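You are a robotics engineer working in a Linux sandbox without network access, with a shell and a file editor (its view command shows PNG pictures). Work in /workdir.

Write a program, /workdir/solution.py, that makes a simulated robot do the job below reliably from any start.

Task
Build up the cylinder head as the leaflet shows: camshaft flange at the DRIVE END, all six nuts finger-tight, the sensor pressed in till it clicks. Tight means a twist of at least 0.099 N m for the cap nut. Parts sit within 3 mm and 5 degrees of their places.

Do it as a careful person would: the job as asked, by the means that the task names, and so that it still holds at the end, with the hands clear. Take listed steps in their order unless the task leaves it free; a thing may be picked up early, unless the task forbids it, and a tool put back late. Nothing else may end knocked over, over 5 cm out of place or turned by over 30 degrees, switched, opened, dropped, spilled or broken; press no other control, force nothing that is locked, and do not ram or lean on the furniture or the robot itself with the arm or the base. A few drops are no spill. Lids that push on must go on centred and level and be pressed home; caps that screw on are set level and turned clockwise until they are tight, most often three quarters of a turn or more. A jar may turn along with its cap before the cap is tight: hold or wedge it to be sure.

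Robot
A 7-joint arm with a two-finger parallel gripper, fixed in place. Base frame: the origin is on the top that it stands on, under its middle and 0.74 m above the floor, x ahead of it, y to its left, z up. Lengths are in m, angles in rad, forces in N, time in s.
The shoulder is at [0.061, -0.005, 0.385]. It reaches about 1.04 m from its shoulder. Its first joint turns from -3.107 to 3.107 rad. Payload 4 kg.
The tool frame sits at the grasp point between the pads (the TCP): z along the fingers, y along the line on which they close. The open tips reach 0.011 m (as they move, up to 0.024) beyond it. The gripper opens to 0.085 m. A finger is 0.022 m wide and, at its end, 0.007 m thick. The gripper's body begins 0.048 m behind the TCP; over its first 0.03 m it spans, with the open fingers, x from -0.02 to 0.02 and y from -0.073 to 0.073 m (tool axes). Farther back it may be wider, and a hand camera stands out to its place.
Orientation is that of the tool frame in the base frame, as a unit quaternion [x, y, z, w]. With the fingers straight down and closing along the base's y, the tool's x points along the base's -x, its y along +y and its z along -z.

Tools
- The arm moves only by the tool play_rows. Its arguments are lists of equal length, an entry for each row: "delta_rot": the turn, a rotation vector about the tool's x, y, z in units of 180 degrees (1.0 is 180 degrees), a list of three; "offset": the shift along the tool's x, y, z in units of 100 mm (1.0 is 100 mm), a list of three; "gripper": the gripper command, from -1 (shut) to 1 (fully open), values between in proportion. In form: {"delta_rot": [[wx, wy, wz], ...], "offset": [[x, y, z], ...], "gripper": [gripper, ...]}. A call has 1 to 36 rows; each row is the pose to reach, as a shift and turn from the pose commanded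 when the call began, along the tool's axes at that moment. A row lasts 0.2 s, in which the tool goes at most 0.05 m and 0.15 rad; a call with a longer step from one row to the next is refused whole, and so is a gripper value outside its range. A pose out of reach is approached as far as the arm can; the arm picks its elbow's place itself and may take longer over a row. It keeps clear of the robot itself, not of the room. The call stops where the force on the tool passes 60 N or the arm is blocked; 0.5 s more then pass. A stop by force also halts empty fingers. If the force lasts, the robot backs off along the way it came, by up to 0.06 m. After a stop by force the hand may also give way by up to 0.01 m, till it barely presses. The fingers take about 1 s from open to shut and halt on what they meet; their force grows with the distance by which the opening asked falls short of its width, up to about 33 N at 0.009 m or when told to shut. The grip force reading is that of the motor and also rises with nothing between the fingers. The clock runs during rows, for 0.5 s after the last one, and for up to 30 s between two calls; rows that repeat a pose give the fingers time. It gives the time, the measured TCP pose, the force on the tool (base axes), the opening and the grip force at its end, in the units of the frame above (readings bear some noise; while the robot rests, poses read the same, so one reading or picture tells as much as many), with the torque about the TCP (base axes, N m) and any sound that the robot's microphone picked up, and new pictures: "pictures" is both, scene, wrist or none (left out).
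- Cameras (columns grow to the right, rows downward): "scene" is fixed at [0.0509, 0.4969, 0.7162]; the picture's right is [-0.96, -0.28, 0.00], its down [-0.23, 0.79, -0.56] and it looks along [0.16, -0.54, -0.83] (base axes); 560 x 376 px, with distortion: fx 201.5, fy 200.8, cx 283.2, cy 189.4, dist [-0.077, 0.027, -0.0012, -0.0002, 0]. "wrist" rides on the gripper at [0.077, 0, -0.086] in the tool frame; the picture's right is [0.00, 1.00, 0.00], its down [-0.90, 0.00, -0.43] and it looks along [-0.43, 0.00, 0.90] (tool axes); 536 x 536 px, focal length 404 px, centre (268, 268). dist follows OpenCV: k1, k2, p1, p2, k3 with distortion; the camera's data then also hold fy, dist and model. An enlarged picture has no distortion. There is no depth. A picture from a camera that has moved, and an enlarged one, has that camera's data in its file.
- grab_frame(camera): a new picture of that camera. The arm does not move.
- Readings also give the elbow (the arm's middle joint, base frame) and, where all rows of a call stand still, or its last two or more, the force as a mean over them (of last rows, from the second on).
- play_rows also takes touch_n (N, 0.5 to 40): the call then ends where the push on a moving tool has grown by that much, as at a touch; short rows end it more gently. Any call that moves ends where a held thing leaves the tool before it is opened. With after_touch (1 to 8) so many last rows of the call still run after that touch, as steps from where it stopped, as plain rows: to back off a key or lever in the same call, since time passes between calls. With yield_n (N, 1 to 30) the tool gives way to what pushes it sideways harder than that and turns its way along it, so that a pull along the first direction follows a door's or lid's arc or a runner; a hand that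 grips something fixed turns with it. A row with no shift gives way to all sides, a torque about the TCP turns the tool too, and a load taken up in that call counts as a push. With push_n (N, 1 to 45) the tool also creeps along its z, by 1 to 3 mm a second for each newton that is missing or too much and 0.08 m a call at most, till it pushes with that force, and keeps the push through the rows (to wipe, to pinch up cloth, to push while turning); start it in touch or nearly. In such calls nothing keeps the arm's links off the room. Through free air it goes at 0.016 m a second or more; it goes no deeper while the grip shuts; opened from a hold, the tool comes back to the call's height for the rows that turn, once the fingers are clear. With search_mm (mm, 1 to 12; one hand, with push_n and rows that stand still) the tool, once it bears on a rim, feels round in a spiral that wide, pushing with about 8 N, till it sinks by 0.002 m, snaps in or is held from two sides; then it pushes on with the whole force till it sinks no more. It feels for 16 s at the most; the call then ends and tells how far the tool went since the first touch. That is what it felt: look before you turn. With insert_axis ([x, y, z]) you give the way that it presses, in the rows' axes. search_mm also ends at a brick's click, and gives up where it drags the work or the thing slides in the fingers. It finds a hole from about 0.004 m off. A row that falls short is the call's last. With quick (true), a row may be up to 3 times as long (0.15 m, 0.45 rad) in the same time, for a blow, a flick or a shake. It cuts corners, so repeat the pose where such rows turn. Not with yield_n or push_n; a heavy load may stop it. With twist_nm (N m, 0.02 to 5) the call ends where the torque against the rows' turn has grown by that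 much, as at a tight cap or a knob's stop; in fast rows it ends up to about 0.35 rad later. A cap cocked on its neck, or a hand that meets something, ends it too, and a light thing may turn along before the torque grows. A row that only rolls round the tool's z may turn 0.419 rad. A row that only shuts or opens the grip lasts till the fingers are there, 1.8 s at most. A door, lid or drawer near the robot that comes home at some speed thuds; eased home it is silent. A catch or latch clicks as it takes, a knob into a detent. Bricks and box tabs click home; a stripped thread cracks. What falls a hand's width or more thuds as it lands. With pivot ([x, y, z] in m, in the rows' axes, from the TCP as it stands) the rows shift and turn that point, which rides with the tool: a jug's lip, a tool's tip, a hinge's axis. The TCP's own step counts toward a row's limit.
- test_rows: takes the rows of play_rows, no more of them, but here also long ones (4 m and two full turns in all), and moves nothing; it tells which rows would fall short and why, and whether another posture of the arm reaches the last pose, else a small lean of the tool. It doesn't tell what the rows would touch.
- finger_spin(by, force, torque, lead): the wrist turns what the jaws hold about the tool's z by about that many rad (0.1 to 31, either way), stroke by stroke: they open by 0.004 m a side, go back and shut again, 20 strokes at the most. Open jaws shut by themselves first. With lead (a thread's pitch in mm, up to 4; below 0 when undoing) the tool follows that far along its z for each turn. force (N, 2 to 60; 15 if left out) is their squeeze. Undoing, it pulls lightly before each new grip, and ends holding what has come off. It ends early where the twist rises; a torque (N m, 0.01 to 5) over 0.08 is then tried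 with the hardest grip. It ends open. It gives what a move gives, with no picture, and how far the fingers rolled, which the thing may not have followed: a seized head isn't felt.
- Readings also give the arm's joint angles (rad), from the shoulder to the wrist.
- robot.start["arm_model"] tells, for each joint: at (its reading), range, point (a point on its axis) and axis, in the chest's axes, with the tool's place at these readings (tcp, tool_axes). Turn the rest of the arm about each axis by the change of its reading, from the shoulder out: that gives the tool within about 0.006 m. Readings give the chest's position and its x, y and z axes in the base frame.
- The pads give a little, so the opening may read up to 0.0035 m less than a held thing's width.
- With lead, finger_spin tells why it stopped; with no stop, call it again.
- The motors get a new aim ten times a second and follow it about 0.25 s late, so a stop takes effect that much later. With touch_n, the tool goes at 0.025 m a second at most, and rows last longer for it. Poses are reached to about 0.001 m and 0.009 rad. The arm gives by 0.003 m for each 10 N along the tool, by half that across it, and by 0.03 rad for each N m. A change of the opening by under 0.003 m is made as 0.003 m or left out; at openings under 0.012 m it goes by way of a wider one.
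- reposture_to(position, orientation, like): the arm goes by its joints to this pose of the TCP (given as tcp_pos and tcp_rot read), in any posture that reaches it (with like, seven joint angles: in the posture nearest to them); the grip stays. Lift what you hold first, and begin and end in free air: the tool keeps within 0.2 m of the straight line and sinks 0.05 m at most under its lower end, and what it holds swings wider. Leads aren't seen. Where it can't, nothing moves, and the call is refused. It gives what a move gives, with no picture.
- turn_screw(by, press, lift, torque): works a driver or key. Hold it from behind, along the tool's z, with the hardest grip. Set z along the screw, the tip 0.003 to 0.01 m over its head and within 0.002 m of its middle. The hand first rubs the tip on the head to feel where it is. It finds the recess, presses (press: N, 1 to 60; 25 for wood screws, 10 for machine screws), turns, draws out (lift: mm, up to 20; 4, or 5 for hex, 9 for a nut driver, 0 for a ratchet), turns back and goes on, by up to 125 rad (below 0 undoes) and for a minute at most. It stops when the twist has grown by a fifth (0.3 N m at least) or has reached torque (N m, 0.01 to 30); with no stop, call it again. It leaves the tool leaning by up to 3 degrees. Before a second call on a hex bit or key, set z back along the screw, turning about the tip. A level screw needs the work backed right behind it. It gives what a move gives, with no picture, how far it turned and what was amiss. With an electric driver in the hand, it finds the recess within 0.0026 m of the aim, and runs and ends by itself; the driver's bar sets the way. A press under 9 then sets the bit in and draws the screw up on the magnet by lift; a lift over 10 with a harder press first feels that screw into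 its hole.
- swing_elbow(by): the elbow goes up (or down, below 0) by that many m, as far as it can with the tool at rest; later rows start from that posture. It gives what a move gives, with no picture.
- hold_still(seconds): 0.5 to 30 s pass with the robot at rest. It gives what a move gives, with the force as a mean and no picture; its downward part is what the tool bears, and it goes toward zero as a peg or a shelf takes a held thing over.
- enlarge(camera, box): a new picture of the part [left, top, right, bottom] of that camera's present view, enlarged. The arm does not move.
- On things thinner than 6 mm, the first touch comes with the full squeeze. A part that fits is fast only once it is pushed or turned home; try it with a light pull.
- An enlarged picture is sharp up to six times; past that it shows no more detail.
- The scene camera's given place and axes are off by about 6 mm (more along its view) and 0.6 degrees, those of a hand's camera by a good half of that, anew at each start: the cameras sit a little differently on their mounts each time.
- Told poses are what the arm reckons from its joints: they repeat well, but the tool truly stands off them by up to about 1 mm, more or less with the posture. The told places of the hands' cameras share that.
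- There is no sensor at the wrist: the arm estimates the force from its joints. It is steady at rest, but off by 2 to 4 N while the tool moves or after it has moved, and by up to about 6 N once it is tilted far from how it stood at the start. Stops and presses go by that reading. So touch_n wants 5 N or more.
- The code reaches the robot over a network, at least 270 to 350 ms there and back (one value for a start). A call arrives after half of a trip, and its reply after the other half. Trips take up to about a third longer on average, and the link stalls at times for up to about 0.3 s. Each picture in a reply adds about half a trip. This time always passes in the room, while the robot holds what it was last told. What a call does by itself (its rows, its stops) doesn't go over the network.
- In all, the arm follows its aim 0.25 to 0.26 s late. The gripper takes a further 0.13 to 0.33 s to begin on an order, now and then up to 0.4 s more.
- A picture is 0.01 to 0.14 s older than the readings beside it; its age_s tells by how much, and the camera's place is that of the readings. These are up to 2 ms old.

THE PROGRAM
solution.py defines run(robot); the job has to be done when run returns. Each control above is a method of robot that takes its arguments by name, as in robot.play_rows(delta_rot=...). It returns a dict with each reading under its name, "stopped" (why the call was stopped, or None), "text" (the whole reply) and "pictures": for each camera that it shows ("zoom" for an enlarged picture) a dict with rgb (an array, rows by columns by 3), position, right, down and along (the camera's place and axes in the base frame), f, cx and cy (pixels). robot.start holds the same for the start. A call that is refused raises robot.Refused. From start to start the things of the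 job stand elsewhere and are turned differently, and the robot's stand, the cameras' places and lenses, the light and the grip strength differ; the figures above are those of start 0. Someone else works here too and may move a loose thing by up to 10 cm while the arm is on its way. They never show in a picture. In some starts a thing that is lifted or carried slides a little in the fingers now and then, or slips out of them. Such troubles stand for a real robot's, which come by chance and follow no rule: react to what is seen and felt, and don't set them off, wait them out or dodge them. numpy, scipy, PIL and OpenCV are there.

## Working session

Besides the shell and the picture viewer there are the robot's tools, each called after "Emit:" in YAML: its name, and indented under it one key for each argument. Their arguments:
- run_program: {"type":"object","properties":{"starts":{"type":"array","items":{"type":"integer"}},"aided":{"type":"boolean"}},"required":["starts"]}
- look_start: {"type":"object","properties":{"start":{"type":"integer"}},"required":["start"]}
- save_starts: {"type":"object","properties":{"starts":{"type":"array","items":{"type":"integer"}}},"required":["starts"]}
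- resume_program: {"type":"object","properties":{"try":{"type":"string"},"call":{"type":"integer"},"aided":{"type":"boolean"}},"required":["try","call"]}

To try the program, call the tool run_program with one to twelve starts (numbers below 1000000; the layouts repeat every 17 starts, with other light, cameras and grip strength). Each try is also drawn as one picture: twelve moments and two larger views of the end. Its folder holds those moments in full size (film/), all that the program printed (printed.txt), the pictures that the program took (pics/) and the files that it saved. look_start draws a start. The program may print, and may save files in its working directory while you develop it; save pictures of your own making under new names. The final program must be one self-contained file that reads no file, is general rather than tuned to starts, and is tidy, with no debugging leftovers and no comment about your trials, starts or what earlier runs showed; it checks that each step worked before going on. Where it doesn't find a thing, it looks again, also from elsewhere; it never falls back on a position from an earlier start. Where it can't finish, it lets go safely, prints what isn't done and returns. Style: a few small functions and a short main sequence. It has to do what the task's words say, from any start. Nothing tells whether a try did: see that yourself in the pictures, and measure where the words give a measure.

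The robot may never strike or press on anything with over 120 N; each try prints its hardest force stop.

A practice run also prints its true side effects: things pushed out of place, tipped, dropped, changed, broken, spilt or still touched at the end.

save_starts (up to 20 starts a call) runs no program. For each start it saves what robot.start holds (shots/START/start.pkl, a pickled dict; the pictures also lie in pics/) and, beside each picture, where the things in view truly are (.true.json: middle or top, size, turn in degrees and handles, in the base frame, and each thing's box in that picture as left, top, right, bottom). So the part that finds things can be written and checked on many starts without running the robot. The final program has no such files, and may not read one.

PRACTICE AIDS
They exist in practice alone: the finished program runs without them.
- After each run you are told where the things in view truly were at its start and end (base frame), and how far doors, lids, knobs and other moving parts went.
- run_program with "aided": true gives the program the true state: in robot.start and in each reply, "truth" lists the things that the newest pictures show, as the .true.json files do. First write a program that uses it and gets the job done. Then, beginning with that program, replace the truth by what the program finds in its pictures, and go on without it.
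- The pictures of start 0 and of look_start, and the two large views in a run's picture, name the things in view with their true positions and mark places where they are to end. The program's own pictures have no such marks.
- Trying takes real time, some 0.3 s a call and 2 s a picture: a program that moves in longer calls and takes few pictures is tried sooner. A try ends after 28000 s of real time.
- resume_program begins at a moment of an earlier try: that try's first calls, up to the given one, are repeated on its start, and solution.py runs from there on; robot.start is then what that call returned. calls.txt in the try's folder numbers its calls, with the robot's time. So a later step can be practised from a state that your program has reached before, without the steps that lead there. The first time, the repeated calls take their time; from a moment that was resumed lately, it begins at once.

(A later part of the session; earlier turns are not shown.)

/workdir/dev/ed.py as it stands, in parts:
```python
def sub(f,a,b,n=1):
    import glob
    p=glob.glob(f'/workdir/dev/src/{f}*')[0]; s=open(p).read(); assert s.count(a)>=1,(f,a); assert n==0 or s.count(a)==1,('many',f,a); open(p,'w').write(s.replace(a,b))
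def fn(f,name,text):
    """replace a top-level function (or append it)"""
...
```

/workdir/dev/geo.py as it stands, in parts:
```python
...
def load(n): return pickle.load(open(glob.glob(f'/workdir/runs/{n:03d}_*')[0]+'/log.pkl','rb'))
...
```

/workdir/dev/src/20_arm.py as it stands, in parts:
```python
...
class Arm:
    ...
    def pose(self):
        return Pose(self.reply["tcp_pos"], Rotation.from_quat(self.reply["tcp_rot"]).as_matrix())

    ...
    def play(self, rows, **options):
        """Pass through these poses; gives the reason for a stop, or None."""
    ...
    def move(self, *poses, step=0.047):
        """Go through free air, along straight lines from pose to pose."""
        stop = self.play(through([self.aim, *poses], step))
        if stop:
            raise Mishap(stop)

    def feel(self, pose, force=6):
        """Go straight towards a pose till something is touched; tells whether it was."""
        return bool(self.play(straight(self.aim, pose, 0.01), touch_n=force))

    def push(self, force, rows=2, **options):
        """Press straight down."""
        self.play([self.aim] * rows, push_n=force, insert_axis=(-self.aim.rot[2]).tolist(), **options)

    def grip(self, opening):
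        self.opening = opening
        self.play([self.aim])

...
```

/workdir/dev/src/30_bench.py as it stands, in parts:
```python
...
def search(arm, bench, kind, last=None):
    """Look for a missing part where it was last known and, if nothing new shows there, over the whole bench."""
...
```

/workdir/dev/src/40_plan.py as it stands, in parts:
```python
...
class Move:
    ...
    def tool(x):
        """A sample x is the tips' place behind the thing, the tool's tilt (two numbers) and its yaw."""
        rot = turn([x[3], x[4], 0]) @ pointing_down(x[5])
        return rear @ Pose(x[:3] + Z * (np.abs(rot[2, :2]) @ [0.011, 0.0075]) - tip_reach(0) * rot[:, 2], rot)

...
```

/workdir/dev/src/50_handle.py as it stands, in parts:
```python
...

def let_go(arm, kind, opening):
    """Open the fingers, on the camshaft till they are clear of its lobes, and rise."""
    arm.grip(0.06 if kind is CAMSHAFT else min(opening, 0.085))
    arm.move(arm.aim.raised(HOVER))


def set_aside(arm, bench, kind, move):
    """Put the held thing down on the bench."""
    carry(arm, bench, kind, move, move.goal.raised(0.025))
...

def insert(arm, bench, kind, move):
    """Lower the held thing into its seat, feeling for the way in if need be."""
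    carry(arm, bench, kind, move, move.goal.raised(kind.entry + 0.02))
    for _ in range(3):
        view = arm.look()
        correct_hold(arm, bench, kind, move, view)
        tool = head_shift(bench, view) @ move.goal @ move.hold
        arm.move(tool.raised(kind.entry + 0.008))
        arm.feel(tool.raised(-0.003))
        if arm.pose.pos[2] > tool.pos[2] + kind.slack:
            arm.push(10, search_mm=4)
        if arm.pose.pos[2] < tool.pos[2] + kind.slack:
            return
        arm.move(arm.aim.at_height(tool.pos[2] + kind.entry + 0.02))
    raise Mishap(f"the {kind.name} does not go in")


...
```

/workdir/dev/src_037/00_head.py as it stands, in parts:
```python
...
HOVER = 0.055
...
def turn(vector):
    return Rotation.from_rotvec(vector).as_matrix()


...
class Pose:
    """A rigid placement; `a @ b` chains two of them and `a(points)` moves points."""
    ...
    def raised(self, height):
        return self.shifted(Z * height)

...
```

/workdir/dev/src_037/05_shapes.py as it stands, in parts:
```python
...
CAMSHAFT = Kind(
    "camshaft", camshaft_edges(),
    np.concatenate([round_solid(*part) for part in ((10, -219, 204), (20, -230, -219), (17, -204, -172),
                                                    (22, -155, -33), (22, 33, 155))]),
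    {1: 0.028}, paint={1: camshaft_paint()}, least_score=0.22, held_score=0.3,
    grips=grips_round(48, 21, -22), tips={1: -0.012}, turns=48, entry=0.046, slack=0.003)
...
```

```bash
cd /workdir && cat dev/src/60_job.py dev/src/55_finish.py
```

```text
# ---------------------------------------------------------------- the job

def next_part(arm, bench, kind):
    for _ in range(3):
        for thing in bench.loose:
            if thing.kind is kind:
                return thing
        search(arm, bench, kind)
    raise Failed(f"no {kind.name} is to be seen")


def move_part(arm, bench, kind, seat):
    """Take a part and leave it in its seat, or on the bench if it needs a new grip; tells whether it is in the seat."""
    thing = next_part(arm, bench, kind)
    move = approach(arm, bench, thing, seat.raised(0.008) if kind is NUT else seat)
    if move.width == 0:
        shove(arm, thing, move)
        return False
    grasp(arm, bench, thing, move)
    bench.loose.remove(thing)
    arm.clicked = False
    try:
        (insert if move.final else set_aside)(arm, bench, kind, move)
        if move.final and kind is NUT:
            catch_thread(arm, bench, seat)
    except Mishap as mishap:
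        thing.pose = arm.pose @ move.hold.inverse()
        if holding(arm, move):
            print(f"{mishap}; putting it down")
            put_away(arm, bench, thing, move)
            move.final = False
        elif np.linalg.norm((thing.pose.pos - seat.pos)[:2]) > 0.015 or not move.final:
            raise Lost(f"the {kind.name} slipped out of the fingers", thing)
    let_go(arm, kind, move.width + 0.01)
    return move.final


def put_away(arm, bench, thing, move):
    """Put a held thing back on the bench; failing that, set it down where it is."""
    for aside in shift_moves(arm, bench, thing, [move], free_spots(arm, bench, thing))[:2]:
        with suppress(Mishap):
            if holding(arm, move):
                return set_aside(arm, bench, thing.kind, aside)
    if holding(arm, move):
        arm.feel(arm.aim.at_height(0))
    thing.pose = arm.pose @ move.hold.inverse()
    let_go(arm, thing.kind, move.width + 0.01)
    raise Lost(f"the {thing.kind.name} was let go on the way", thing)


def finish(arm, bench, kind, seat):
    """Fasten a part that has been put into its seat, and see that it is home."""
    if kind is NUT:
        screw_down(arm, bench, seat)
    elif kind is SENSOR:
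        press_home(arm, bench, seat)
    else:
        inspect(arm, bench, kind, seat)
    if kind is CAMSHAFT:
        check_flange(arm, bench, seat)
    bench.fitted.append(Thing(kind, seat))


def fit_part(arm, bench, kind, seat):
    """Bring a part of this kind into the seat and fasten it, mending what goes wrong on the way."""
    lost, placed = None, False
    bench.mishaps, bench.failed_grasps = 0, []
    for _ in range(20):
        try:
            if lost:
                search(arm, bench, kind, lost)
                lost = None
            if placed:
                view_spot(arm, bench, seat.pos, 0.25)
            placed = placed or move_part(arm, bench, kind, seat)
            if placed:
                return finish(arm, bench, kind, seat)
        except Mishap as mishap:
            print(f"{mishap}; trying again")
            bench.mishaps += 1
            placed = placed and not isinstance(mishap, Loose)
            lost = mishap.thing if isinstance(mishap, Lost) else lost
            bench.loose = [thing for thing in bench.loose if thing is not lost]
            arm.feel(arm.aim.raised(HOVER), 25)
            arm.raise_elbow()
    raise Failed(f"the {kind.name} would not go into its place")


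def withdraw(arm):
    """Set down whatever the fingers still hold, and lift the hand clear."""
    if arm.opening == 0 and arm.width > 0.004:
        arm.feel(arm.aim.at_height(0))
        arm.grip(arm.width + 0.01)
    arm.play(straight(arm.aim, arm.aim.at_height(max(arm.aim.pos[2], 0.3))))


def steps():
    """The parts and their seats in the head's frame, in the leaflet's order."""
    yield from [(TAPPET, Pose([x, 0, DECK_Z - 0.003])) for x in BORES_X]
    yield CAMSHAFT, Pose([0, 0, SADDLE_Z], turn(Y * np.pi / 2))
    yield from [(CAP, Pose([x, 0, SADDLE_Z + 0.011])) for x in SADDLES_X]
    yield from [(NUT, Pose([x, y, NUT_TIGHT_Z])) for x in SADDLES_X for y in (-STUD_Y, STUD_Y)]
    yield SENSOR, Pose([*SENSOR_BORE, DECK_Z + 0.007])


def run(robot):
    arm, bench = Arm(robot), Bench()
    try:
        survey(arm, bench)
        for kind, seat in steps():
            fit_part(arm, bench, kind, bench.head @ seat)
        print("The cylinder head is built up.")
    except (Failed, Mishap) as reason:
        left = Counter(kind.name for kind, _ in list(steps())[len(bench.fitted):])
        print(f"Stopped: {reason}. Not fitted: {dict(left)}")
    with suppress(Mishap):
        withdraw(arm)
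# ---------------------------------------------------------------- camshaft, nuts and sensor

def check_flange(arm, bench, seat):
    """Make sure that the seated camshaft has its flange at the drive end; if not, it is loose again."""
    camshaft = see_both_ends(arm, bench, Thing(CAMSHAFT, seat))
    if camshaft.pose.rot[:, 2] @ seat.rot[:, 2] < 0:
        bench.loose.insert(0, camshaft)
        raise Loose("the camshaft lies end for end")


def turning_range(arm, bench, stud, hold):
    """How far the hand can turn clockwise about a stud from this hold."""
    poses = [stud @ spun(-i * np.pi / 12) @ hold for i in range(25)]
    free = np.isfinite(pose_costs(arm, poses, hand_boxes(0.022), bench.obstacles()))
    return max(np.argmin(np.r_[free, False]) - 1, 0) * np.pi / 12


def stroke(arm, stud, angle, sink=0.0, **options):
    """Turn the hand clockwise about a stud, following its thread; tells whether something stopped it."""
    count = int(np.ceil(abs(angle) / (0.18 if arm.aim.rot[2, 2] < -0.9999 else 0.14)))
    rows = [(stud @ spun(-angle * share) @ stud.inverse() @ arm.aim).raised(-(angle * LEAD + sink) * share)
            for share in np.arange(1, count + 1) / count]
    return arm.play(rows, **options)


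def catch_thread(arm, bench, seat):
    """Give a nut that has just been set on its stud a first turn."""
    stroke(arm, seat, np.clip(turning_range(arm, bench, seat, seat.inverse() @ arm.aim), 0.1, 2.0), 0.0005)


def spanner_hold(arm, bench, stud):
    """The hold on a nut that allows the longest strokes, upright if that can be, and their length."""
    options = []
    for lean, yaw in itertools.product((0, 0.15, -0.15, 0.28, -0.28, 0.4, -0.4), np.arange(12) * np.pi / 6):
        rot = stud.rot.T @ pointing_down(yaw, lean)
        hold = Pose((0.001 * abs(lean) - 0.002) * Z - rot @ [-0.012 * lean, 0, tip_reach(0.013)], rot)
        sweep = min((turning_range(arm, bench, stud, hold) - 0.1) // (np.pi / 3), 4) * np.pi / 3
        middle = arm.strain(stud @ spun(-sweep / 2) @ hold)
        options.append((sweep * (1 if lean else 3) - abs(lean) - 0.1 * middle, hold, sweep))
    return max(options, key=lambda option: option[0])[1:]


def tighten(arm, stud, sweep):
    """Grip a nut, turn it by one stroke and let go; gives how far it forced the pads apart by not coming along."""
    arm.grip(0)
    gripped, spread = arm.width, 0.0
    if stroke(arm, stud, sweep, 0.0006, twist_nm=0.25) and gripped > 0.01:
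        narrowest = min(gripped, arm.width)
        stroke(arm, stud, 0.12)
        thrown_off = arm.width < 0.01
        spread = 0.4 * TIGHT_SPREAD if thrown_off else max(arm.width - narrowest, 0)
    arm.grip(0.022)
    return spread


def run_nut_down(arm, bench, stud):
    """Screw a nut down stroke by stroke; tells whether it got tight."""
    hold, sweep = spanner_hold(arm, bench, stud)
    start, spread = stud @ hold, 0.0
    arm.opening = 0.022
    travel(arm, bench, start.raised(0.03))
    for _ in range(int(60 / max(sweep, 1))):
        arm.move(start)
        spread += tighten(arm, stud, sweep)
        if spread > TIGHT_SPREAD:
            break
        stroke(arm, stud, 0.3 - (heading(start.rot[:, 1]) - heading(arm.aim.rot[:, 1]) + 0.3) % (2 * np.pi) - 0.001)
    arm.move(arm.aim.raised(HOVER))
    return spread > TIGHT_SPREAD


def screw_down(arm, bench, seat):
    stud, _ = inspect(arm, bench, NUT, seat, 0.0101)
    for _ in range(3):
        tight = run_nut_down(arm, bench, stud)
        stud, height = inspect(arm, bench, NUT, seat, 0.0101)
        if tight and height < 0.0015:
            return
    raise Failed("a nut does not get tight")


def press(arm, bench, spot, extra):
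    """Press on a spot with the shut fingertips, with 45 N and then by `extra` metres more."""
    tools = [Pose(spot - rot[:, 2] * tip_reach(0), rot) for lean in (0, 0.15, -0.15, 0.3, -0.3)
             for rot in [pointing_down(yaw, lean) for yaw in np.arange(12) * np.pi / 6]]
    costs = pose_costs(arm, [tool.raised(0.012) for tool in tools], hand_boxes(0), bench.obstacles())
    tool = tools[np.argmin(costs + [30 * angle_between(tool.rot[:, 2], -Z) for tool in tools])]
    arm.grip(0)
    travel(arm, bench, tool.raised(0.025))
    arm.feel(tool.raised(-0.003))
    arm.push(45, 6)
    if extra:
        arm.play([arm.aim.raised(-extra)])
    arm.move(tool.raised(HOVER))
    arm.grip(0.06)


def press_home(arm, bench, seat):
    bore, _ = inspect(arm, bench, SENSOR, seat, 0.0076)
    for extra in (0, 0.002, 0.003):
        press(arm, bench, bore([0, 0, 0.023]), extra)
        bore, height = inspect(arm, bench, SENSOR, seat, 0.0076)
        if arm.clicked and height < 0.0018:
            return
    raise Failed("the sensor does not click home")
```

```bash
cd /workdir && sed -n 74,90p runs/038_start103/calls.txt | cut -c1-260; ls runs/038_start103 | grep -v '^p[0-9]'; python3 - <<'E'
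import pickle,numpy as np
L=pickle.load(open('runs/038_start103/log.pkl','rb'))
print(type(L),len(L)); print({k:type(v) for k,v in L[24].items()} if isinstance(L[24],dict) else L[24])
E
cat dev/debug.py | head -70
```

```text
74 164.7 s play_rows
75 165.0 s grab_frame
76 166.3 s play_rows
77 169.6 s play_rows
78 177.2 s play_rows
79 178.3 s play_rows
80 185.6 s play_rows
81 187.3 s play_rows
82 193.1 s play_rows
83 194.4 s play_rows
84 200.7 s play_rows
85 201.0 s grab_frame
86 204.3 s play_rows
87 204.7 s grab_frame
88 209.4 s play_rows
89 211.5 s play_rows
90 211.8 s grab_frame
calls.txt
film
film.png
log.pkl
out.txt
pics
printed.txt
solution.py
<class 'list'> 63
{'tag': <class 'str'>, 'pic': <class 'dict'>, 'p': <class 'numpy.ndarray'>, 'R': <class 'numpy.ndarray'>, 'width': <class 'float'>, 'truth': <class 'NoneType'>, 'mount': <class 'numpy.ndarray'>, 'call': <class 'int'>, 'state': <class 'dict'>}


# ---- development only
import pickle, time, sys
LOG=[]; SEEN={}
cv2.setNumThreads(1)
np.set_printoptions(precision=4,suppress=True,linewidth=170)
_Arm,_Bench=Arm,Bench
class Arm(_Arm):
    def __init__(s,robot): _Arm.__init__(s,robot); SEEN['arm']=s
class Bench(_Bench):
    def __init__(s): _Bench.__init__(s); SEEN['bench']=s
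def dump_things(L): return [(t.kind.name,t.pose.pos,t.pose.rot,t.score) for t in L]
def state():
    b=SEEN.get('bench')
    return None if b is None else dict(head=(b.head.pos,b.head.rot),fixtures=dump_things(b.fixtures),loose=dump_things(b.loose),fitted=dump_things(b.fitted))
class Spy:
    def __init__(s,robot): s.r=robot; s.start=robot.start; s.Refused=robot.Refused; s.last=robot.start; s.n=0; s.t0=time.time()
    def __getattr__(s,name):
        def f(**kw):
            s.n+=1
            r=getattr(s.r,name)(**kw)
            fr=sys._getframe(1); st=[]
            while fr and len(st)<6: st.append(fr.f_code.co_name); fr=fr.f_back
            st=[n for n in st if n not in('play','call','look','<listcomp>','<genexpr>')]
            if name in('grab_frame','enlarge'):
                pic=dict(list(r['pictures'].values())[0]); rgb=pic.pop('rgb')
                cv2.imwrite(f'p{len(LOG)}.jpg',rgb[...,::-1],[cv2.IMWRITE_JPEG_QUALITY,97,cv2.IMWRITE_JPEG_SAMPLING_FACTOR,cv2.IMWRITE_JPEG_SAMPLING_FACTOR_444])
                LOG.append(dict(tag=f'c{s.n} '+st[0],pic=pic,p=np.array(s.last['tcp_pos']),R=Rotation.from_quat(s.last['tcp_rot']).as_matrix(),width=s.last['width'],truth=r.get('truth'),mount=SEEN['arm'].mount.copy(),call=s.n,state=state()))
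                print(f'  [{s.n}] pic {len(LOG)-1} {st[0]}')
                if len(LOG)%10==0: pickle.dump(LOG,open('log.pkl','wb'))
            elif name!='test_rows':
                s.last=r
                known=('clock','tcp_','wrist_','width','grip_force','joint angles','elbow','joints allow','chest')
                extra=[l for l in r['text'].split('\n') if not l.startswith(known)]
                o=' '.join(f'{k}={v}' for k,v in kw.items() if k not in('delta_rot','offset','gripper','position','orientation','like','insert_axis'))
                if name=='play_rows': o+=f" n{len(kw['gripper'])}"
                else: o=name+' '+str(np.round(r['joint angles'],1).tolist())
                h=SEEN['bench'].head; R=Rotation.from_quat(r['tcp_rot']).as_matrix()
                e='H'+str((h.inverse()(r['tcp_pos'])*1000).round(1).tolist()).replace(' ','')
                print(f"  [{s.n}] {st[0]}<{st[1]} {o} t{r['clock']:.0f} {e} L{np.degrees(np.arccos(min(1,-R[2,2]))):.0f} F{np.round(r['wrist_force']).astype(int).tolist()} w{r['width']*1000:.1f} e{100*unit(np.cross(Z,SEEN['arm'].wrist(Pose(r['tcp_pos'],R))))@(r['elbow']-SEEN['arm'].shoulder):.0f} j{np.round(r['joint angles'][4:],1).tolist()}".replace(', ',','),' | '.join(extra))
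            return r
        return f
def _wrap(name,show):
    f=globals()[name]
    def g(*a,**k):
        r=f(*a,**k)
        if sys._getframe(1).f_code.co_name not in ('<genexpr>','<listcomp>','find') : print(' '+show(r,*a))
        return r
    globals()[name]=g
def _mm(v): return str((np.asarray(v)*1000).round().astype(int).tolist()).replace(' ','')
def _H(t): h=SEEN['bench'].head; return f"{t.kind.name} q{t.quarters} {_mm(h.inverse()(t.pose.pos))} ax{_mm(h.rot.T@t.pose.rot[:,2]/10)} s{t.score:.2f}"
_wrap('plan',lambda m,arm,b,t,seat:f"plan {_H(t)} c{m.cost:.0f} w{m.width*1000:.0f} {m.exact} {m.final}")
_wrap('locate',lambda r,t,*a:f"locate {_H(r)} d{_mm(difference(t.pose,r.pose))}")
_wrap('find',lambda r,k,*a:f"find {k.name}: "+'; '.join(_H(t)[len(k.name):] for t in r))
_wrap('right_way_round',lambda r,t,*a:f"ends {_H(r)}")
_wrap('correct_hold',lambda r,arm,b,k,m,v:f"held {_mm(m.hold.pos)}")
_wrap('inspect',lambda r,arm,b,k,*a:f"seated {k.name} {r[1]*1000:.1f}")
_wrap('run_nut_down',lambda r,*a:f"tight {r}")
```

View /workdir/runs/038_start103/film.png

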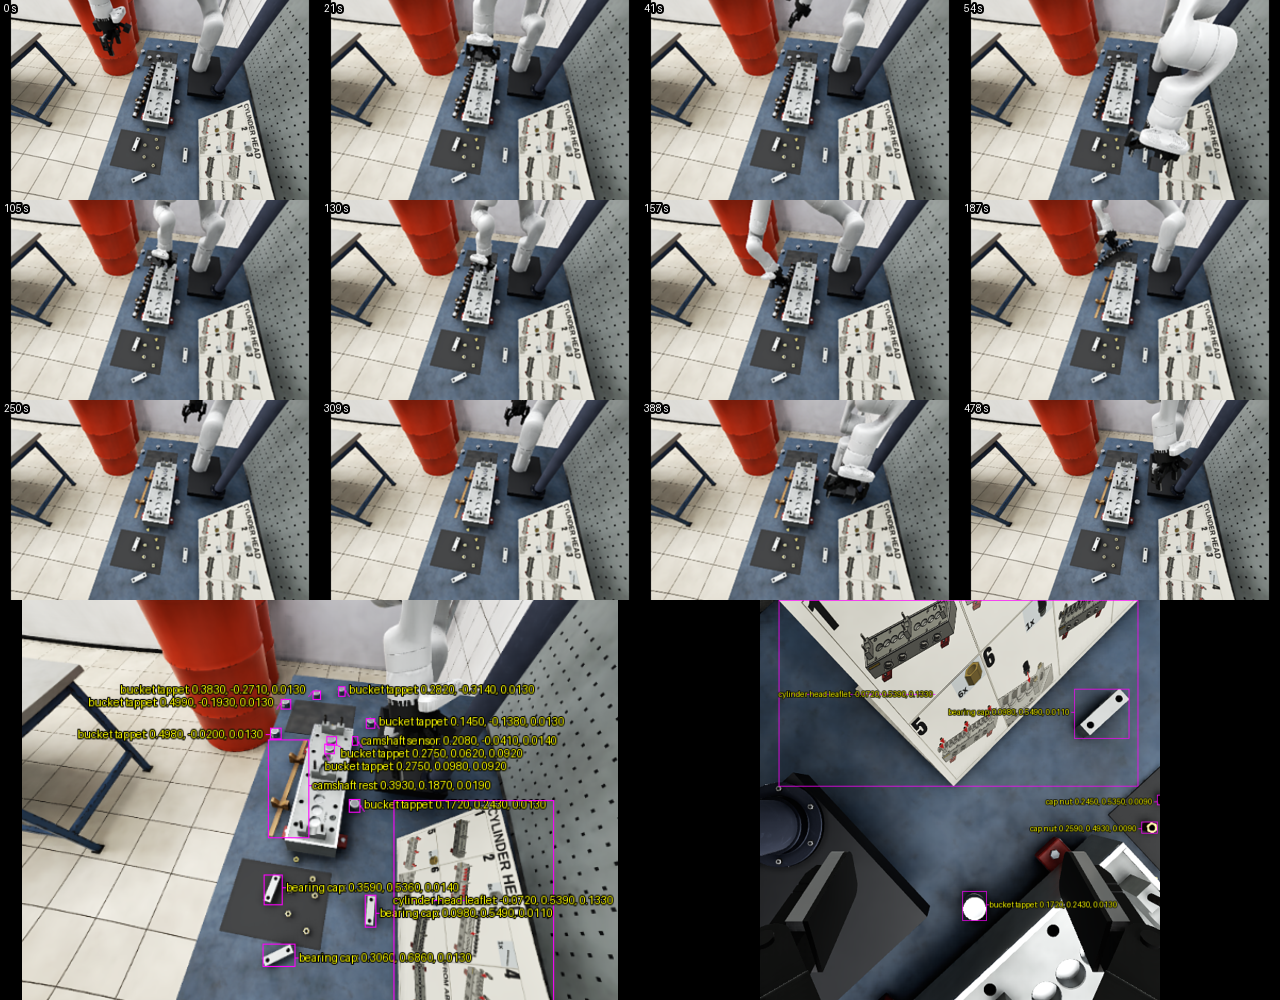

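```bash
cd /workdir && python3 - <<'E'
import glob,re
out=[]
for f in sorted(glob.glob('runs/0[23]*_start*/out.txt')):
    L=open(f).read().split('\n')
    cam=False
    for i,l in enumerate(L):
        if l.startswith(' plan '): cam='camshaft' in l
        if cam and 'grip<let_go' in l:
            m=re.search(r' t(\d+).*F\[([^\]]*)\] w([\d.]+)',l); p=re.search(r' t(\d+)',L[i-1]); n=re.search(r'F\[([^\]]*)\] w([\d.]+)',L[i+1])
            out.append((f[5:-8].replace('_start','_'),int(m.group(1))-int(p.group(1)) if p else -1,float(m.group(3)),m.group(2),n.groups() if n else None))
print(len(out))
for o in out:
    if o[2]<58 or o[1]>2: print(o)
E
grep -h -o 'the hardest at [0-9]* N' runs/03[3-8]_start*/out.txt | sort | uniq -c | sort -k5 -n | tail -8; sed -n 1,200p dev/src/05_shapes.py | grep -n "Kind(" 
```

```text
67
('031_42', 3, 60.0, '0,-1,0', ('-1,-1,0', '60.0'))
('037_90', 3, 59.6, '-1,1,-1', ('-1,-2,0', '59.6'))
('038_103', 6, 21.5, '-1,1,-5', ('-2,1,-12', '21.5'))
      5 the hardest at 67 N
     68 the hardest at 80 N
     45 the hardest at 678 N
180:TAPPET = Kind(
185:CAMSHAFT = Kind(
191:CAP = Kind(
198:NUT = Kind(
```

```bash
cd /workdir && cp -r dev/src dev/src_038 && python3 - <<'E'
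exec(open('dev/ed.py').read())
sub('50','''        if arm.pose.pos[2] > tool.pos[2] + kind.slack:
            arm.push(10, search_mm=4)
''','''        if arm.pose.pos[2] > tool.pos[2] + kind.slack:
            ease_in(arm, kind, tool)
''')
sub('50','''def insert(arm, bench, kind, move):''','''def ease_in(arm, kind, tool):
    """Help a part on that has halted above its seat: small ones by a spiral, the long camshaft only straight down."""
    if kind is CAMSHAFT:
        arm.feel(tool.raised(-0.003), 9)
    else:
        arm.push(10, search_mm=4)


def insert(arm, bench, kind, move):''')
fn('50','let_go','''def let_go(arm, kind, opening):
    """Open the fingers and rise. On the camshaft they open past its lobes, and rock if these pinch them."""
    arm.grip(0.06 if kind is CAMSHAFT else min(opening, 0.085))
    for pitch in (0.02, -0.04, 0.06, -0.08, 0.04):
        if kind is CAMSHAFT and arm.width < 0.05:
            arm.play([arm.aim @ Pose(rot=turn(Y * pitch))] * 5)
    arm.move(arm.aim.raised(HOVER))
''')
E
grep -n -A12 "^def let_go" dev/src/50_handle.py; sed -n 150,215p dev/src/05_shapes.py
cat > dev/skip3.py <<'E'
_steps=steps
def steps():
    S=list(_steps())
    return [S[i] for i in (0,8)]
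E
dev/build.sh dev/skip3.py
```

```text
129:def let_go(arm, kind, opening):
130-    """Open the fingers and rise. On the camshaft they open past its lobes, and rock if these pinch them."""
131-    arm.grip(0.06 if kind is CAMSHAFT else min(opening, 0.085))
132-    for pitch in (0.02, -0.04, 0.06, -0.08, 0.04):
133-        if kind is CAMSHAFT and arm.width < 0.05:
134-            arm.play([arm.aim @ Pose(rot=turn(Y * pitch))] * 5)
135-    arm.move(arm.aim.raised(HOVER))
136-
137-
138-def set_aside(arm, bench, kind, move):
139-    """Put the held thing down on the bench."""
140-    carry(arm, bench, kind, move, move.goal.raised(0.025))
141-    arm.feel((move.goal @ move.hold).raised(-0.004))
    return [(level(start + 2 * np.pi * i / count), width / 1000, Z * z / 1000, cost) for i in range(count)]


def grips_along(axis, width, point=(0, 0, 0), cost=0):
    return [(side * axis, width / 1000, np.array(point) / 1000, cost) for side in (1, -1)]


@dataclass(eq=False)
class Kind:
    """A kind of thing. Its dicts go by the quarter turns that it is tipped from having its z up, or ON_END."""
    name: str
    edges: np.ndarray
    solid: np.ndarray
    heights: dict                               # of its origin above what it rests on
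    yaw_span: float = 0.0                       # of the turns about z that look different
    paint: dict = field(default_factory=dict)   # for things that show patches better than edges
    least_score: float = 0.4                    # from which on the pictures bear it out
    held_score: float = 0.48                    # the same, beyond doubt, between the fingers
    grips: list = ()
    tips: dict = None                           # height of the fingertips above a grip's point
    turns: int = 24                             # ways round in which it goes into its place
    entry: float = 0.016                        # how far above its place it first meets the head
    slack: float = 0.006                        # how far above its place it may be let go
    slant: float = 0.0                          # how far its z dips when it lies on its side

    def resting(self, quarters):
        tipped = X * np.pi / 2 if quarters == ON_END else Y * (quarters * np.pi / 2 + self.slant * (quarters == 1))
        return Pose(Z * self.heights[quarters], turn(tipped))


TAPPET = Kind(
    "tappet", lathe([(0, -13), (14.5, -13), (15.5, -12), (15.5, -2.5),
                     (15.5, 1.5), (15.5, 12), (14.5, 13), (12, 13), (0, 13)]),
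    round_solid(15, -13, 13), {0: 0.013, 1: 0.0155, 2: 0.013},
    grips=grips_round(24, 31) + grips_along(Z, 26), tips={0: 0.004, 1: -0.007, 2: -0.002})
CAMSHAFT = Kind(
    "camshaft", camshaft_edges(),
    np.concatenate([round_solid(*part) for part in ((10, -219, 204), (20, -230, -219), (17, -204, -172),
                                                    (22, -155, -33), (22, 33, 155))]),
    {1: 0.028}, paint={1: camshaft_paint()}, least_score=0.22, held_score=0.3,
    grips=grips_round(48, 21, -22), tips={1: -0.012}, turns=48, entry=0.046, slack=0.003)
CAP = Kind(
    "bearing cap", cap_edges(), boxes(((-10, 10), (-36, 36), (-11, 11))),
    {0: 0.011, 1: 0.010, 2: 0.011, ON_END: 0.036}, np.pi, least_score=0.5,
    grips=grips_along(Y, 72) + grips_along(X, 20, cost=1)
    + grips_along(Z, 22, (0, 20, 0)) + grips_along(Z, 22, (0, -20, 0))
    + grips_along(X, 20, (0, 18, 0), 2) + grips_along(X, 20, (0, -18, 0), 2),
    tips={0: -0.001, 1: -0.005, 2: -0.003, ON_END: -0.005}, turns=2, entry=0.034, slack=0.008)
NUT = Kind(
    "nut", np.concatenate([lathe([(0, -6), (7.5, -6), (7.5, 6), (0, 6)], polygon(6), 0.002),
                           ring(4.3, (0, 0, 6)), ring(4.3, (0, 0, -6), turn(Y * np.pi))]),
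    boxes(((-6.5, 6.5), (-7, 7), (-6, 6))), {0: 0.006, 1: 0.0065}, np.pi / 3,
    paint={0: nut_paint(), 1: nut_paint()}, least_score=0.35,
    grips=grips_round(6, 13) + grips_along(Z, 12) + grips_along(Y, 15, cost=12), tips={0: -0.002, 1: -0.0035},
    entry=0.004, slack=0.0015)
SENSOR = Kind(
    "sensor", lathe([(0, -23), (7, -23), (8, -22), (8, -14.1), (8.5, -14), (8.5, -12.4), (8, -12.3), (8, -7),
                     (11.5, -7), (11.5, -3), (9.5, -3), (9.5, 21.5), (8, 23), (0, 23)]),
    round_solid(9.5, -23, 23), {0: 0.023, 1: 0.011}, paint={1: sensor_paint()}, least_score=0.22, held_score=0.22,
    grips=grips_round(24, 19, 12) + grips_along(Z, 46), tips={0: -0.006, 1: -0.006}, slack=0.010, slant=0.082)
REST = Kind(
    "camshaft rest", np.concatenate([Pose([x, y, 0]).carry(block(8, 4.5, 0, 38))
                                     for x in (-0.094, 0.094) for y in (-0.0235, 0.0235)]),
    boxes(((-200, 200), (-8, 8), (0, 8)), *[((x - 8, x + 8), y, z) for x in (-94, 94) for y, z in (
        ((-28, 28), (0, 22)), ((-28, -16), (22, 38)), ((16, 28), (22, 38)))]),
    {0: 0.0}, np.pi, {0: rest_paint()}, 0.2)
2004 solution.py
```

```bash
cd /workdir && cat dev/src/40_plan.py
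```

```text
# ---------------------------------------------------------------- planning a pick and place

@dataclass
class Move:
    """A way to take a thing and put it somewhere."""
    cost: float
    hold: Pose          # the tool's pose in the thing's frame
    width: float
    opening: float = 0.085
    exact: bool = True  # whether the thing will sit squarely between the pads
    goal: Pose = None   # the thing's pose at the end
    final: bool = False  # whether that is its seat


def pose_costs(arm, poses, moving, obstacles, least_gap=-0.001, ample=0.008):
    """How awkward and cramped each tool pose is; infinite where it can't be."""
    costs = np.array([max(arm.strain(pose), arm.strain(pose.raised(HOVER))) if pose(CAMERA_NOSE)[2] > 0.008 else np.inf
                      for pose in poses])
    obstacles = np.concatenate([obstacles, ROBOT_COLUMNS, BENCH_TOP])
    for chunk in np.array_split(np.flatnonzero(np.isfinite(costs)), len(poses) // 100 + 1):
        if len(chunk):
            gaps = clearances([poses[i] for i in chunk], moving, obstacles, ample).min(axis=1)
            costs[chunk] += np.where(gaps < least_gap, np.inf, (2.7 * (1 - gaps / ample)) ** 2).sum(axis=1)
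    return costs


def loose_grips(thing):
    """Grips from all round, for just moving a thing that lies too cramped for a proper one."""
    corners = thing.kind.edges[:, 0]
    axes = [thing.pose.rot.T @ level(yaw) for yaw in np.arange(24) * np.pi / 12]
    return ([(axis, 0.002 * np.ceil(np.ptp(corners @ axis) / 0.002), np.zeros(3), 20) for axis in axes]
            + [(*grip[:3], grip[3] + 12) for grip in thing.kind.grips])


def holds(thing, grips):
    """All ways to lay the fingers on a thing with these grips, as it lies."""
    kind, pose, upward = thing.kind, thing.pose, thing.upward
    leans = np.radians([0, 8, -8, 15, -15, 22, -22, 30, -30, 45, -45, 60, -60])
    asides = (0, 0.005, -0.005) if grips is kind.grips else (0, 0.005, -0.005, 0.009, -0.009)
    for axis, width, point, cost in grips:
        across = pose.rot @ axis
        if abs(across[2]) > 0.55 or width > 0.078:
            continue
        down = unit(across * (across @ upward) - upward)
        upright = np.c_[np.cross(across, down), across, down]
        for lean, aside in [(0, 0)] if kind is CAMSHAFT else itertools.product(leans, asides):
            rot = upright @ turn(Y * lean)
            corner = [-0.011 * np.clip(lean / (np.pi / 4), -1, 1), 0, tip_reach(width)]
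            tool = Pose(pose(point) + upright @ [aside, 0, -kind.tips[thing.quarters]] - rot @ corner, rot)
            if abs(aside) < 0.007 or (abs(lean) < 0.6 and aside * lean <= 0):
                yield Move(cost + 8 * (abs(lean) + abs(across[2])) + 1000 * abs(aside), pose.inverse() @ tool, width,
                           exact=grips is kind.grips)


def picks(arm, bench, thing, grips):
    """The holds that can be reached, cheapest first, with a few for each lean."""
    found, obstacles, options = [], bench.upright_obstacles(thing), list(holds(thing, grips))
    for width in {move.width for move in options}:
        moves = [move for move in options if move.width == width]
        tools = [thing.pose @ move.hold for move in moves]
        for spare, penalty in ((0.016, 0), (0.008, 4)):
            opening = min(width + spare, 0.085)
            hand = np.concatenate([hand_boxes(opening), hand_boxes(width)[0:4:2]])
            costs = pose_costs(arm, tools, hand, obstacles) + [bench.grudge(tool) for tool in tools]
            found += [replace(move, cost=move.cost + cost + penalty + bench.whim(), opening=opening)
                      for move, cost in zip(moves, costs) if np.isfinite(cost)]
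    seen = Counter()
    for move in sorted(found, key=lambda move: move.cost):
        key = (move.width, *np.round((thing.pose @ move.hold).rot[2], 1))
        seen[key] += 1
        if seen[key] <= 2:
            yield move


def best_move(arm, bench, thing, options, goals, lift):
    """The cheapest pair of a hold and a goal; the hand must have room with the thing `lift` above the goal."""
    best, obstacles = Move(np.inf, Pose(), 0), bench.obstacles(thing)
    for move in options:
        usable = [goal for goal in goals
                  if goal.rot[2] @ move.hold.rot[:, 2] < -0.45 and abs(goal.rot[2] @ move.hold.rot[:, 1]) < 0.55]
        if move.cost < best.cost and usable:
            tools = [goal.raised(lift) @ move.hold for goal in usable]
            costs = move.cost + pose_costs(arm, tools, hand_boxes(move.width + 0.008), obstacles)
            costs += [6 * angle_between(tool.rot[:, 2], -Z) + bench.whim() for tool in tools]
            if costs.min() < best.cost:
                best = replace(move, cost=costs.min(), goal=usable[costs.argmin()])
    return best


def free_spots(arm, bench, thing):
    """Places between the parts where there is room to put a thing down and take it again."""
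    probe = boxes(((-20, 20), (-20, 20), (10, 30)))
    room = clearances([Pose(spot) for spot in bench.spots], probe, bench.obstacles(thing), 0.08).min(axis=(1, 2))
    bearings, radii = np.array([arm.polar(Pose(spot, pointing_down(0)))[:2] for spot in bench.spots]).T
    costs = (-4 * room + (np.abs(radii - 0.5) - 0.08).clip(0) + 0.5 * (np.abs(bearings) - 0.8).clip(0)
             + 0.4 * np.linalg.norm(bench.spots - thing.pose.pos, axis=1) + [0.06 * bench.whim() for _ in room])
    return bench.spots[np.argsort(costs)[:2]]


def onward(arm, bench, thing, seat, spots):
    """The best move of a thing into its seat or, if tipped, a quarter turn nearer upright; None if too awkward."""
    kind, options = thing.kind, list(picks(arm, bench, thing, thing.kind.grips))
    if thing.quarters == min(kind.heights):
        seats = [seat @ spun(2 * np.pi * i / kind.turns) for i in range(kind.turns)]
        move = replace(best_move(arm, bench, thing, options, seats, kind.slack / 2), final=True)
        return move if move.goal and move.cost < options[0].cost + 60 else None
    goals = [Pose(spot) @ spun(yaw) @ kind.resting(int(thing.quarters == 2)) @ spun(half)
             for spot in spots for yaw in np.arange(12) * np.pi / 6 for half in (0, np.pi)]
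    move = best_move(arm, bench, thing, options, goals, 0.008)
    return move if move.cost < 45 else None


def plan(arm, bench, thing, seat):
    """How to move a thing next: onward if that can be, else to a spot from which it can go on."""
    spots = free_spots(arm, bench, thing)
    move = onward(arm, bench, thing, seat, spots)
    if move:
        return move
    options = list(picks(arm, bench, thing, thing.kind.grips))
    if thing.kind is not CAMSHAFT and not (options and options[0].cost < 20):
        options += picks(arm, bench, thing, loose_grips(thing))
    shifts = shift_moves(arm, bench, thing, options, spots)
    for move in shifts[:8]:
        with supposed(thing, move.goal):
            if onward(arm, bench, thing, seat, spots):
                return move
    return shifts[0] if shifts else shove_move(arm, bench, thing)


@contextmanager
def supposed(thing, pose):
    real, thing.pose = thing.pose, pose
    yield
    thing.pose = real


def shift_moves(arm, bench, thing, options, spots):
    """Ways to put a thing on one of the spots with the same side up, cheapest first."""
    resting = Pose(Z * thing.kind.heights[thing.quarters], shortest_turn(thing.upward, Z) @ thing.pose.rot)
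    moves = [best_move(arm, bench, thing, options, [Pose(spot) @ spun(yaw) @ resting for spot in spots], 0.008)
             for yaw in np.arange(12) * np.pi / 6]
    return sorted([move for move in moves if move.goal], key=lambda move: move.cost)


def shove_goals(arm, bench, thing):
    """For each way along the bench, the nearest place to which a thing can slide and where it can be taken."""
    obstacles = bench.obstacles(thing)
    least = min(clearances([thing.pose], thing.kind.solid, obstacles).min(), 0) - 0.001
    for way in bench.compass():
        for goal in [thing.pose.shifted(way * distance) for distance in (0.03, 0.06, 0.09, 0.12, 0.15)]:
            if clearances([goal], thing.kind.solid, obstacles).min() < least:
                break
            with supposed(thing, goal):
                pick = next(picks(arm, bench, thing, thing.kind.grips + loose_grips(thing)), None)
            if pick and pick.cost < 45:
                yield goal
                break


def best_shove(arm, bench, thing, goal):
    """How to set the shut fingertips behind a thing to push it to `goal`, by a random search that narrows down."""
    corners, way = thing.pose(thing.kind.edges[:, 0]), goal.pos - thing.pose.pos
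    behind = unit(way) * ((corners - thing.pose.pos) @ unit(way)).min()
    rear = Pose(thing.pose.pos + behind, turn(Z * heading(way))).at_height(corners[:, 2].min())
    low = np.array([-0.03, -0.012, 0.003, -0.8, -0.8, -4])
    high = np.array([-0.008, 0.012, 0.65 * np.ptp(corners[:, 2]), 0.8, 0.8, 4])
    stages = ((0, bench.upright_obstacles()), (0.5, bench.obstacles(thing)), (1, bench.upright_obstacles(thing)))

    def tool(x):
        """A sample x is the tips' place behind the thing, the tool's tilt (two numbers) and its yaw."""
        rot = turn([x[3], x[4], 0]) @ pointing_down(x[5])
        return rear @ Pose(x[:3] + Z * (np.abs(rot[2, :2]) @ [0.011, 0.0075]) - tip_reach(0) * rot[:, 2], rot)

    def costs(samples, least_gap):
        tools = [tool(x) for x in samples]
        return np.abs(samples[:, 1:5]) @ [3000, 1500, 6, 6] + sum(
            pose_costs(arm, [pose.shifted(share * way) for pose in tools], hand_boxes(0), obstacles, least_gap, 0.002)
            for share, obstacles in stages)

    samples = RANDOM.uniform(low, high, (1500, 6))
    for _ in range(40):
        best = samples[np.argsort(costs(samples, -1))[:30]]
        a, b, c = best[RANDOM.integers(30, size=(3, 150))]
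        samples = np.vstack([best, (a + 0.7 * (b - c)).clip(low, high)])
    final = costs(samples, -0.002)
    hold = thing.pose.inverse() @ tool(samples[final.argmin()])
    return Move(final.min() + 100 * np.linalg.norm(way), hold, 0, 0, goal=goal)


def shove_move(arm, bench, thing):
    """The best way to push a thing that the fingers can't get round to a place where they can."""
    moves = [best_shove(arm, bench, thing, goal) for goal in shove_goals(arm, bench, thing)]
    if not any(np.isfinite(move.cost) for move in moves):
        raise Lost(f"there is no room to take the {thing.kind.name}", thing)
    return min(moves, key=lambda move: move.cost)
```

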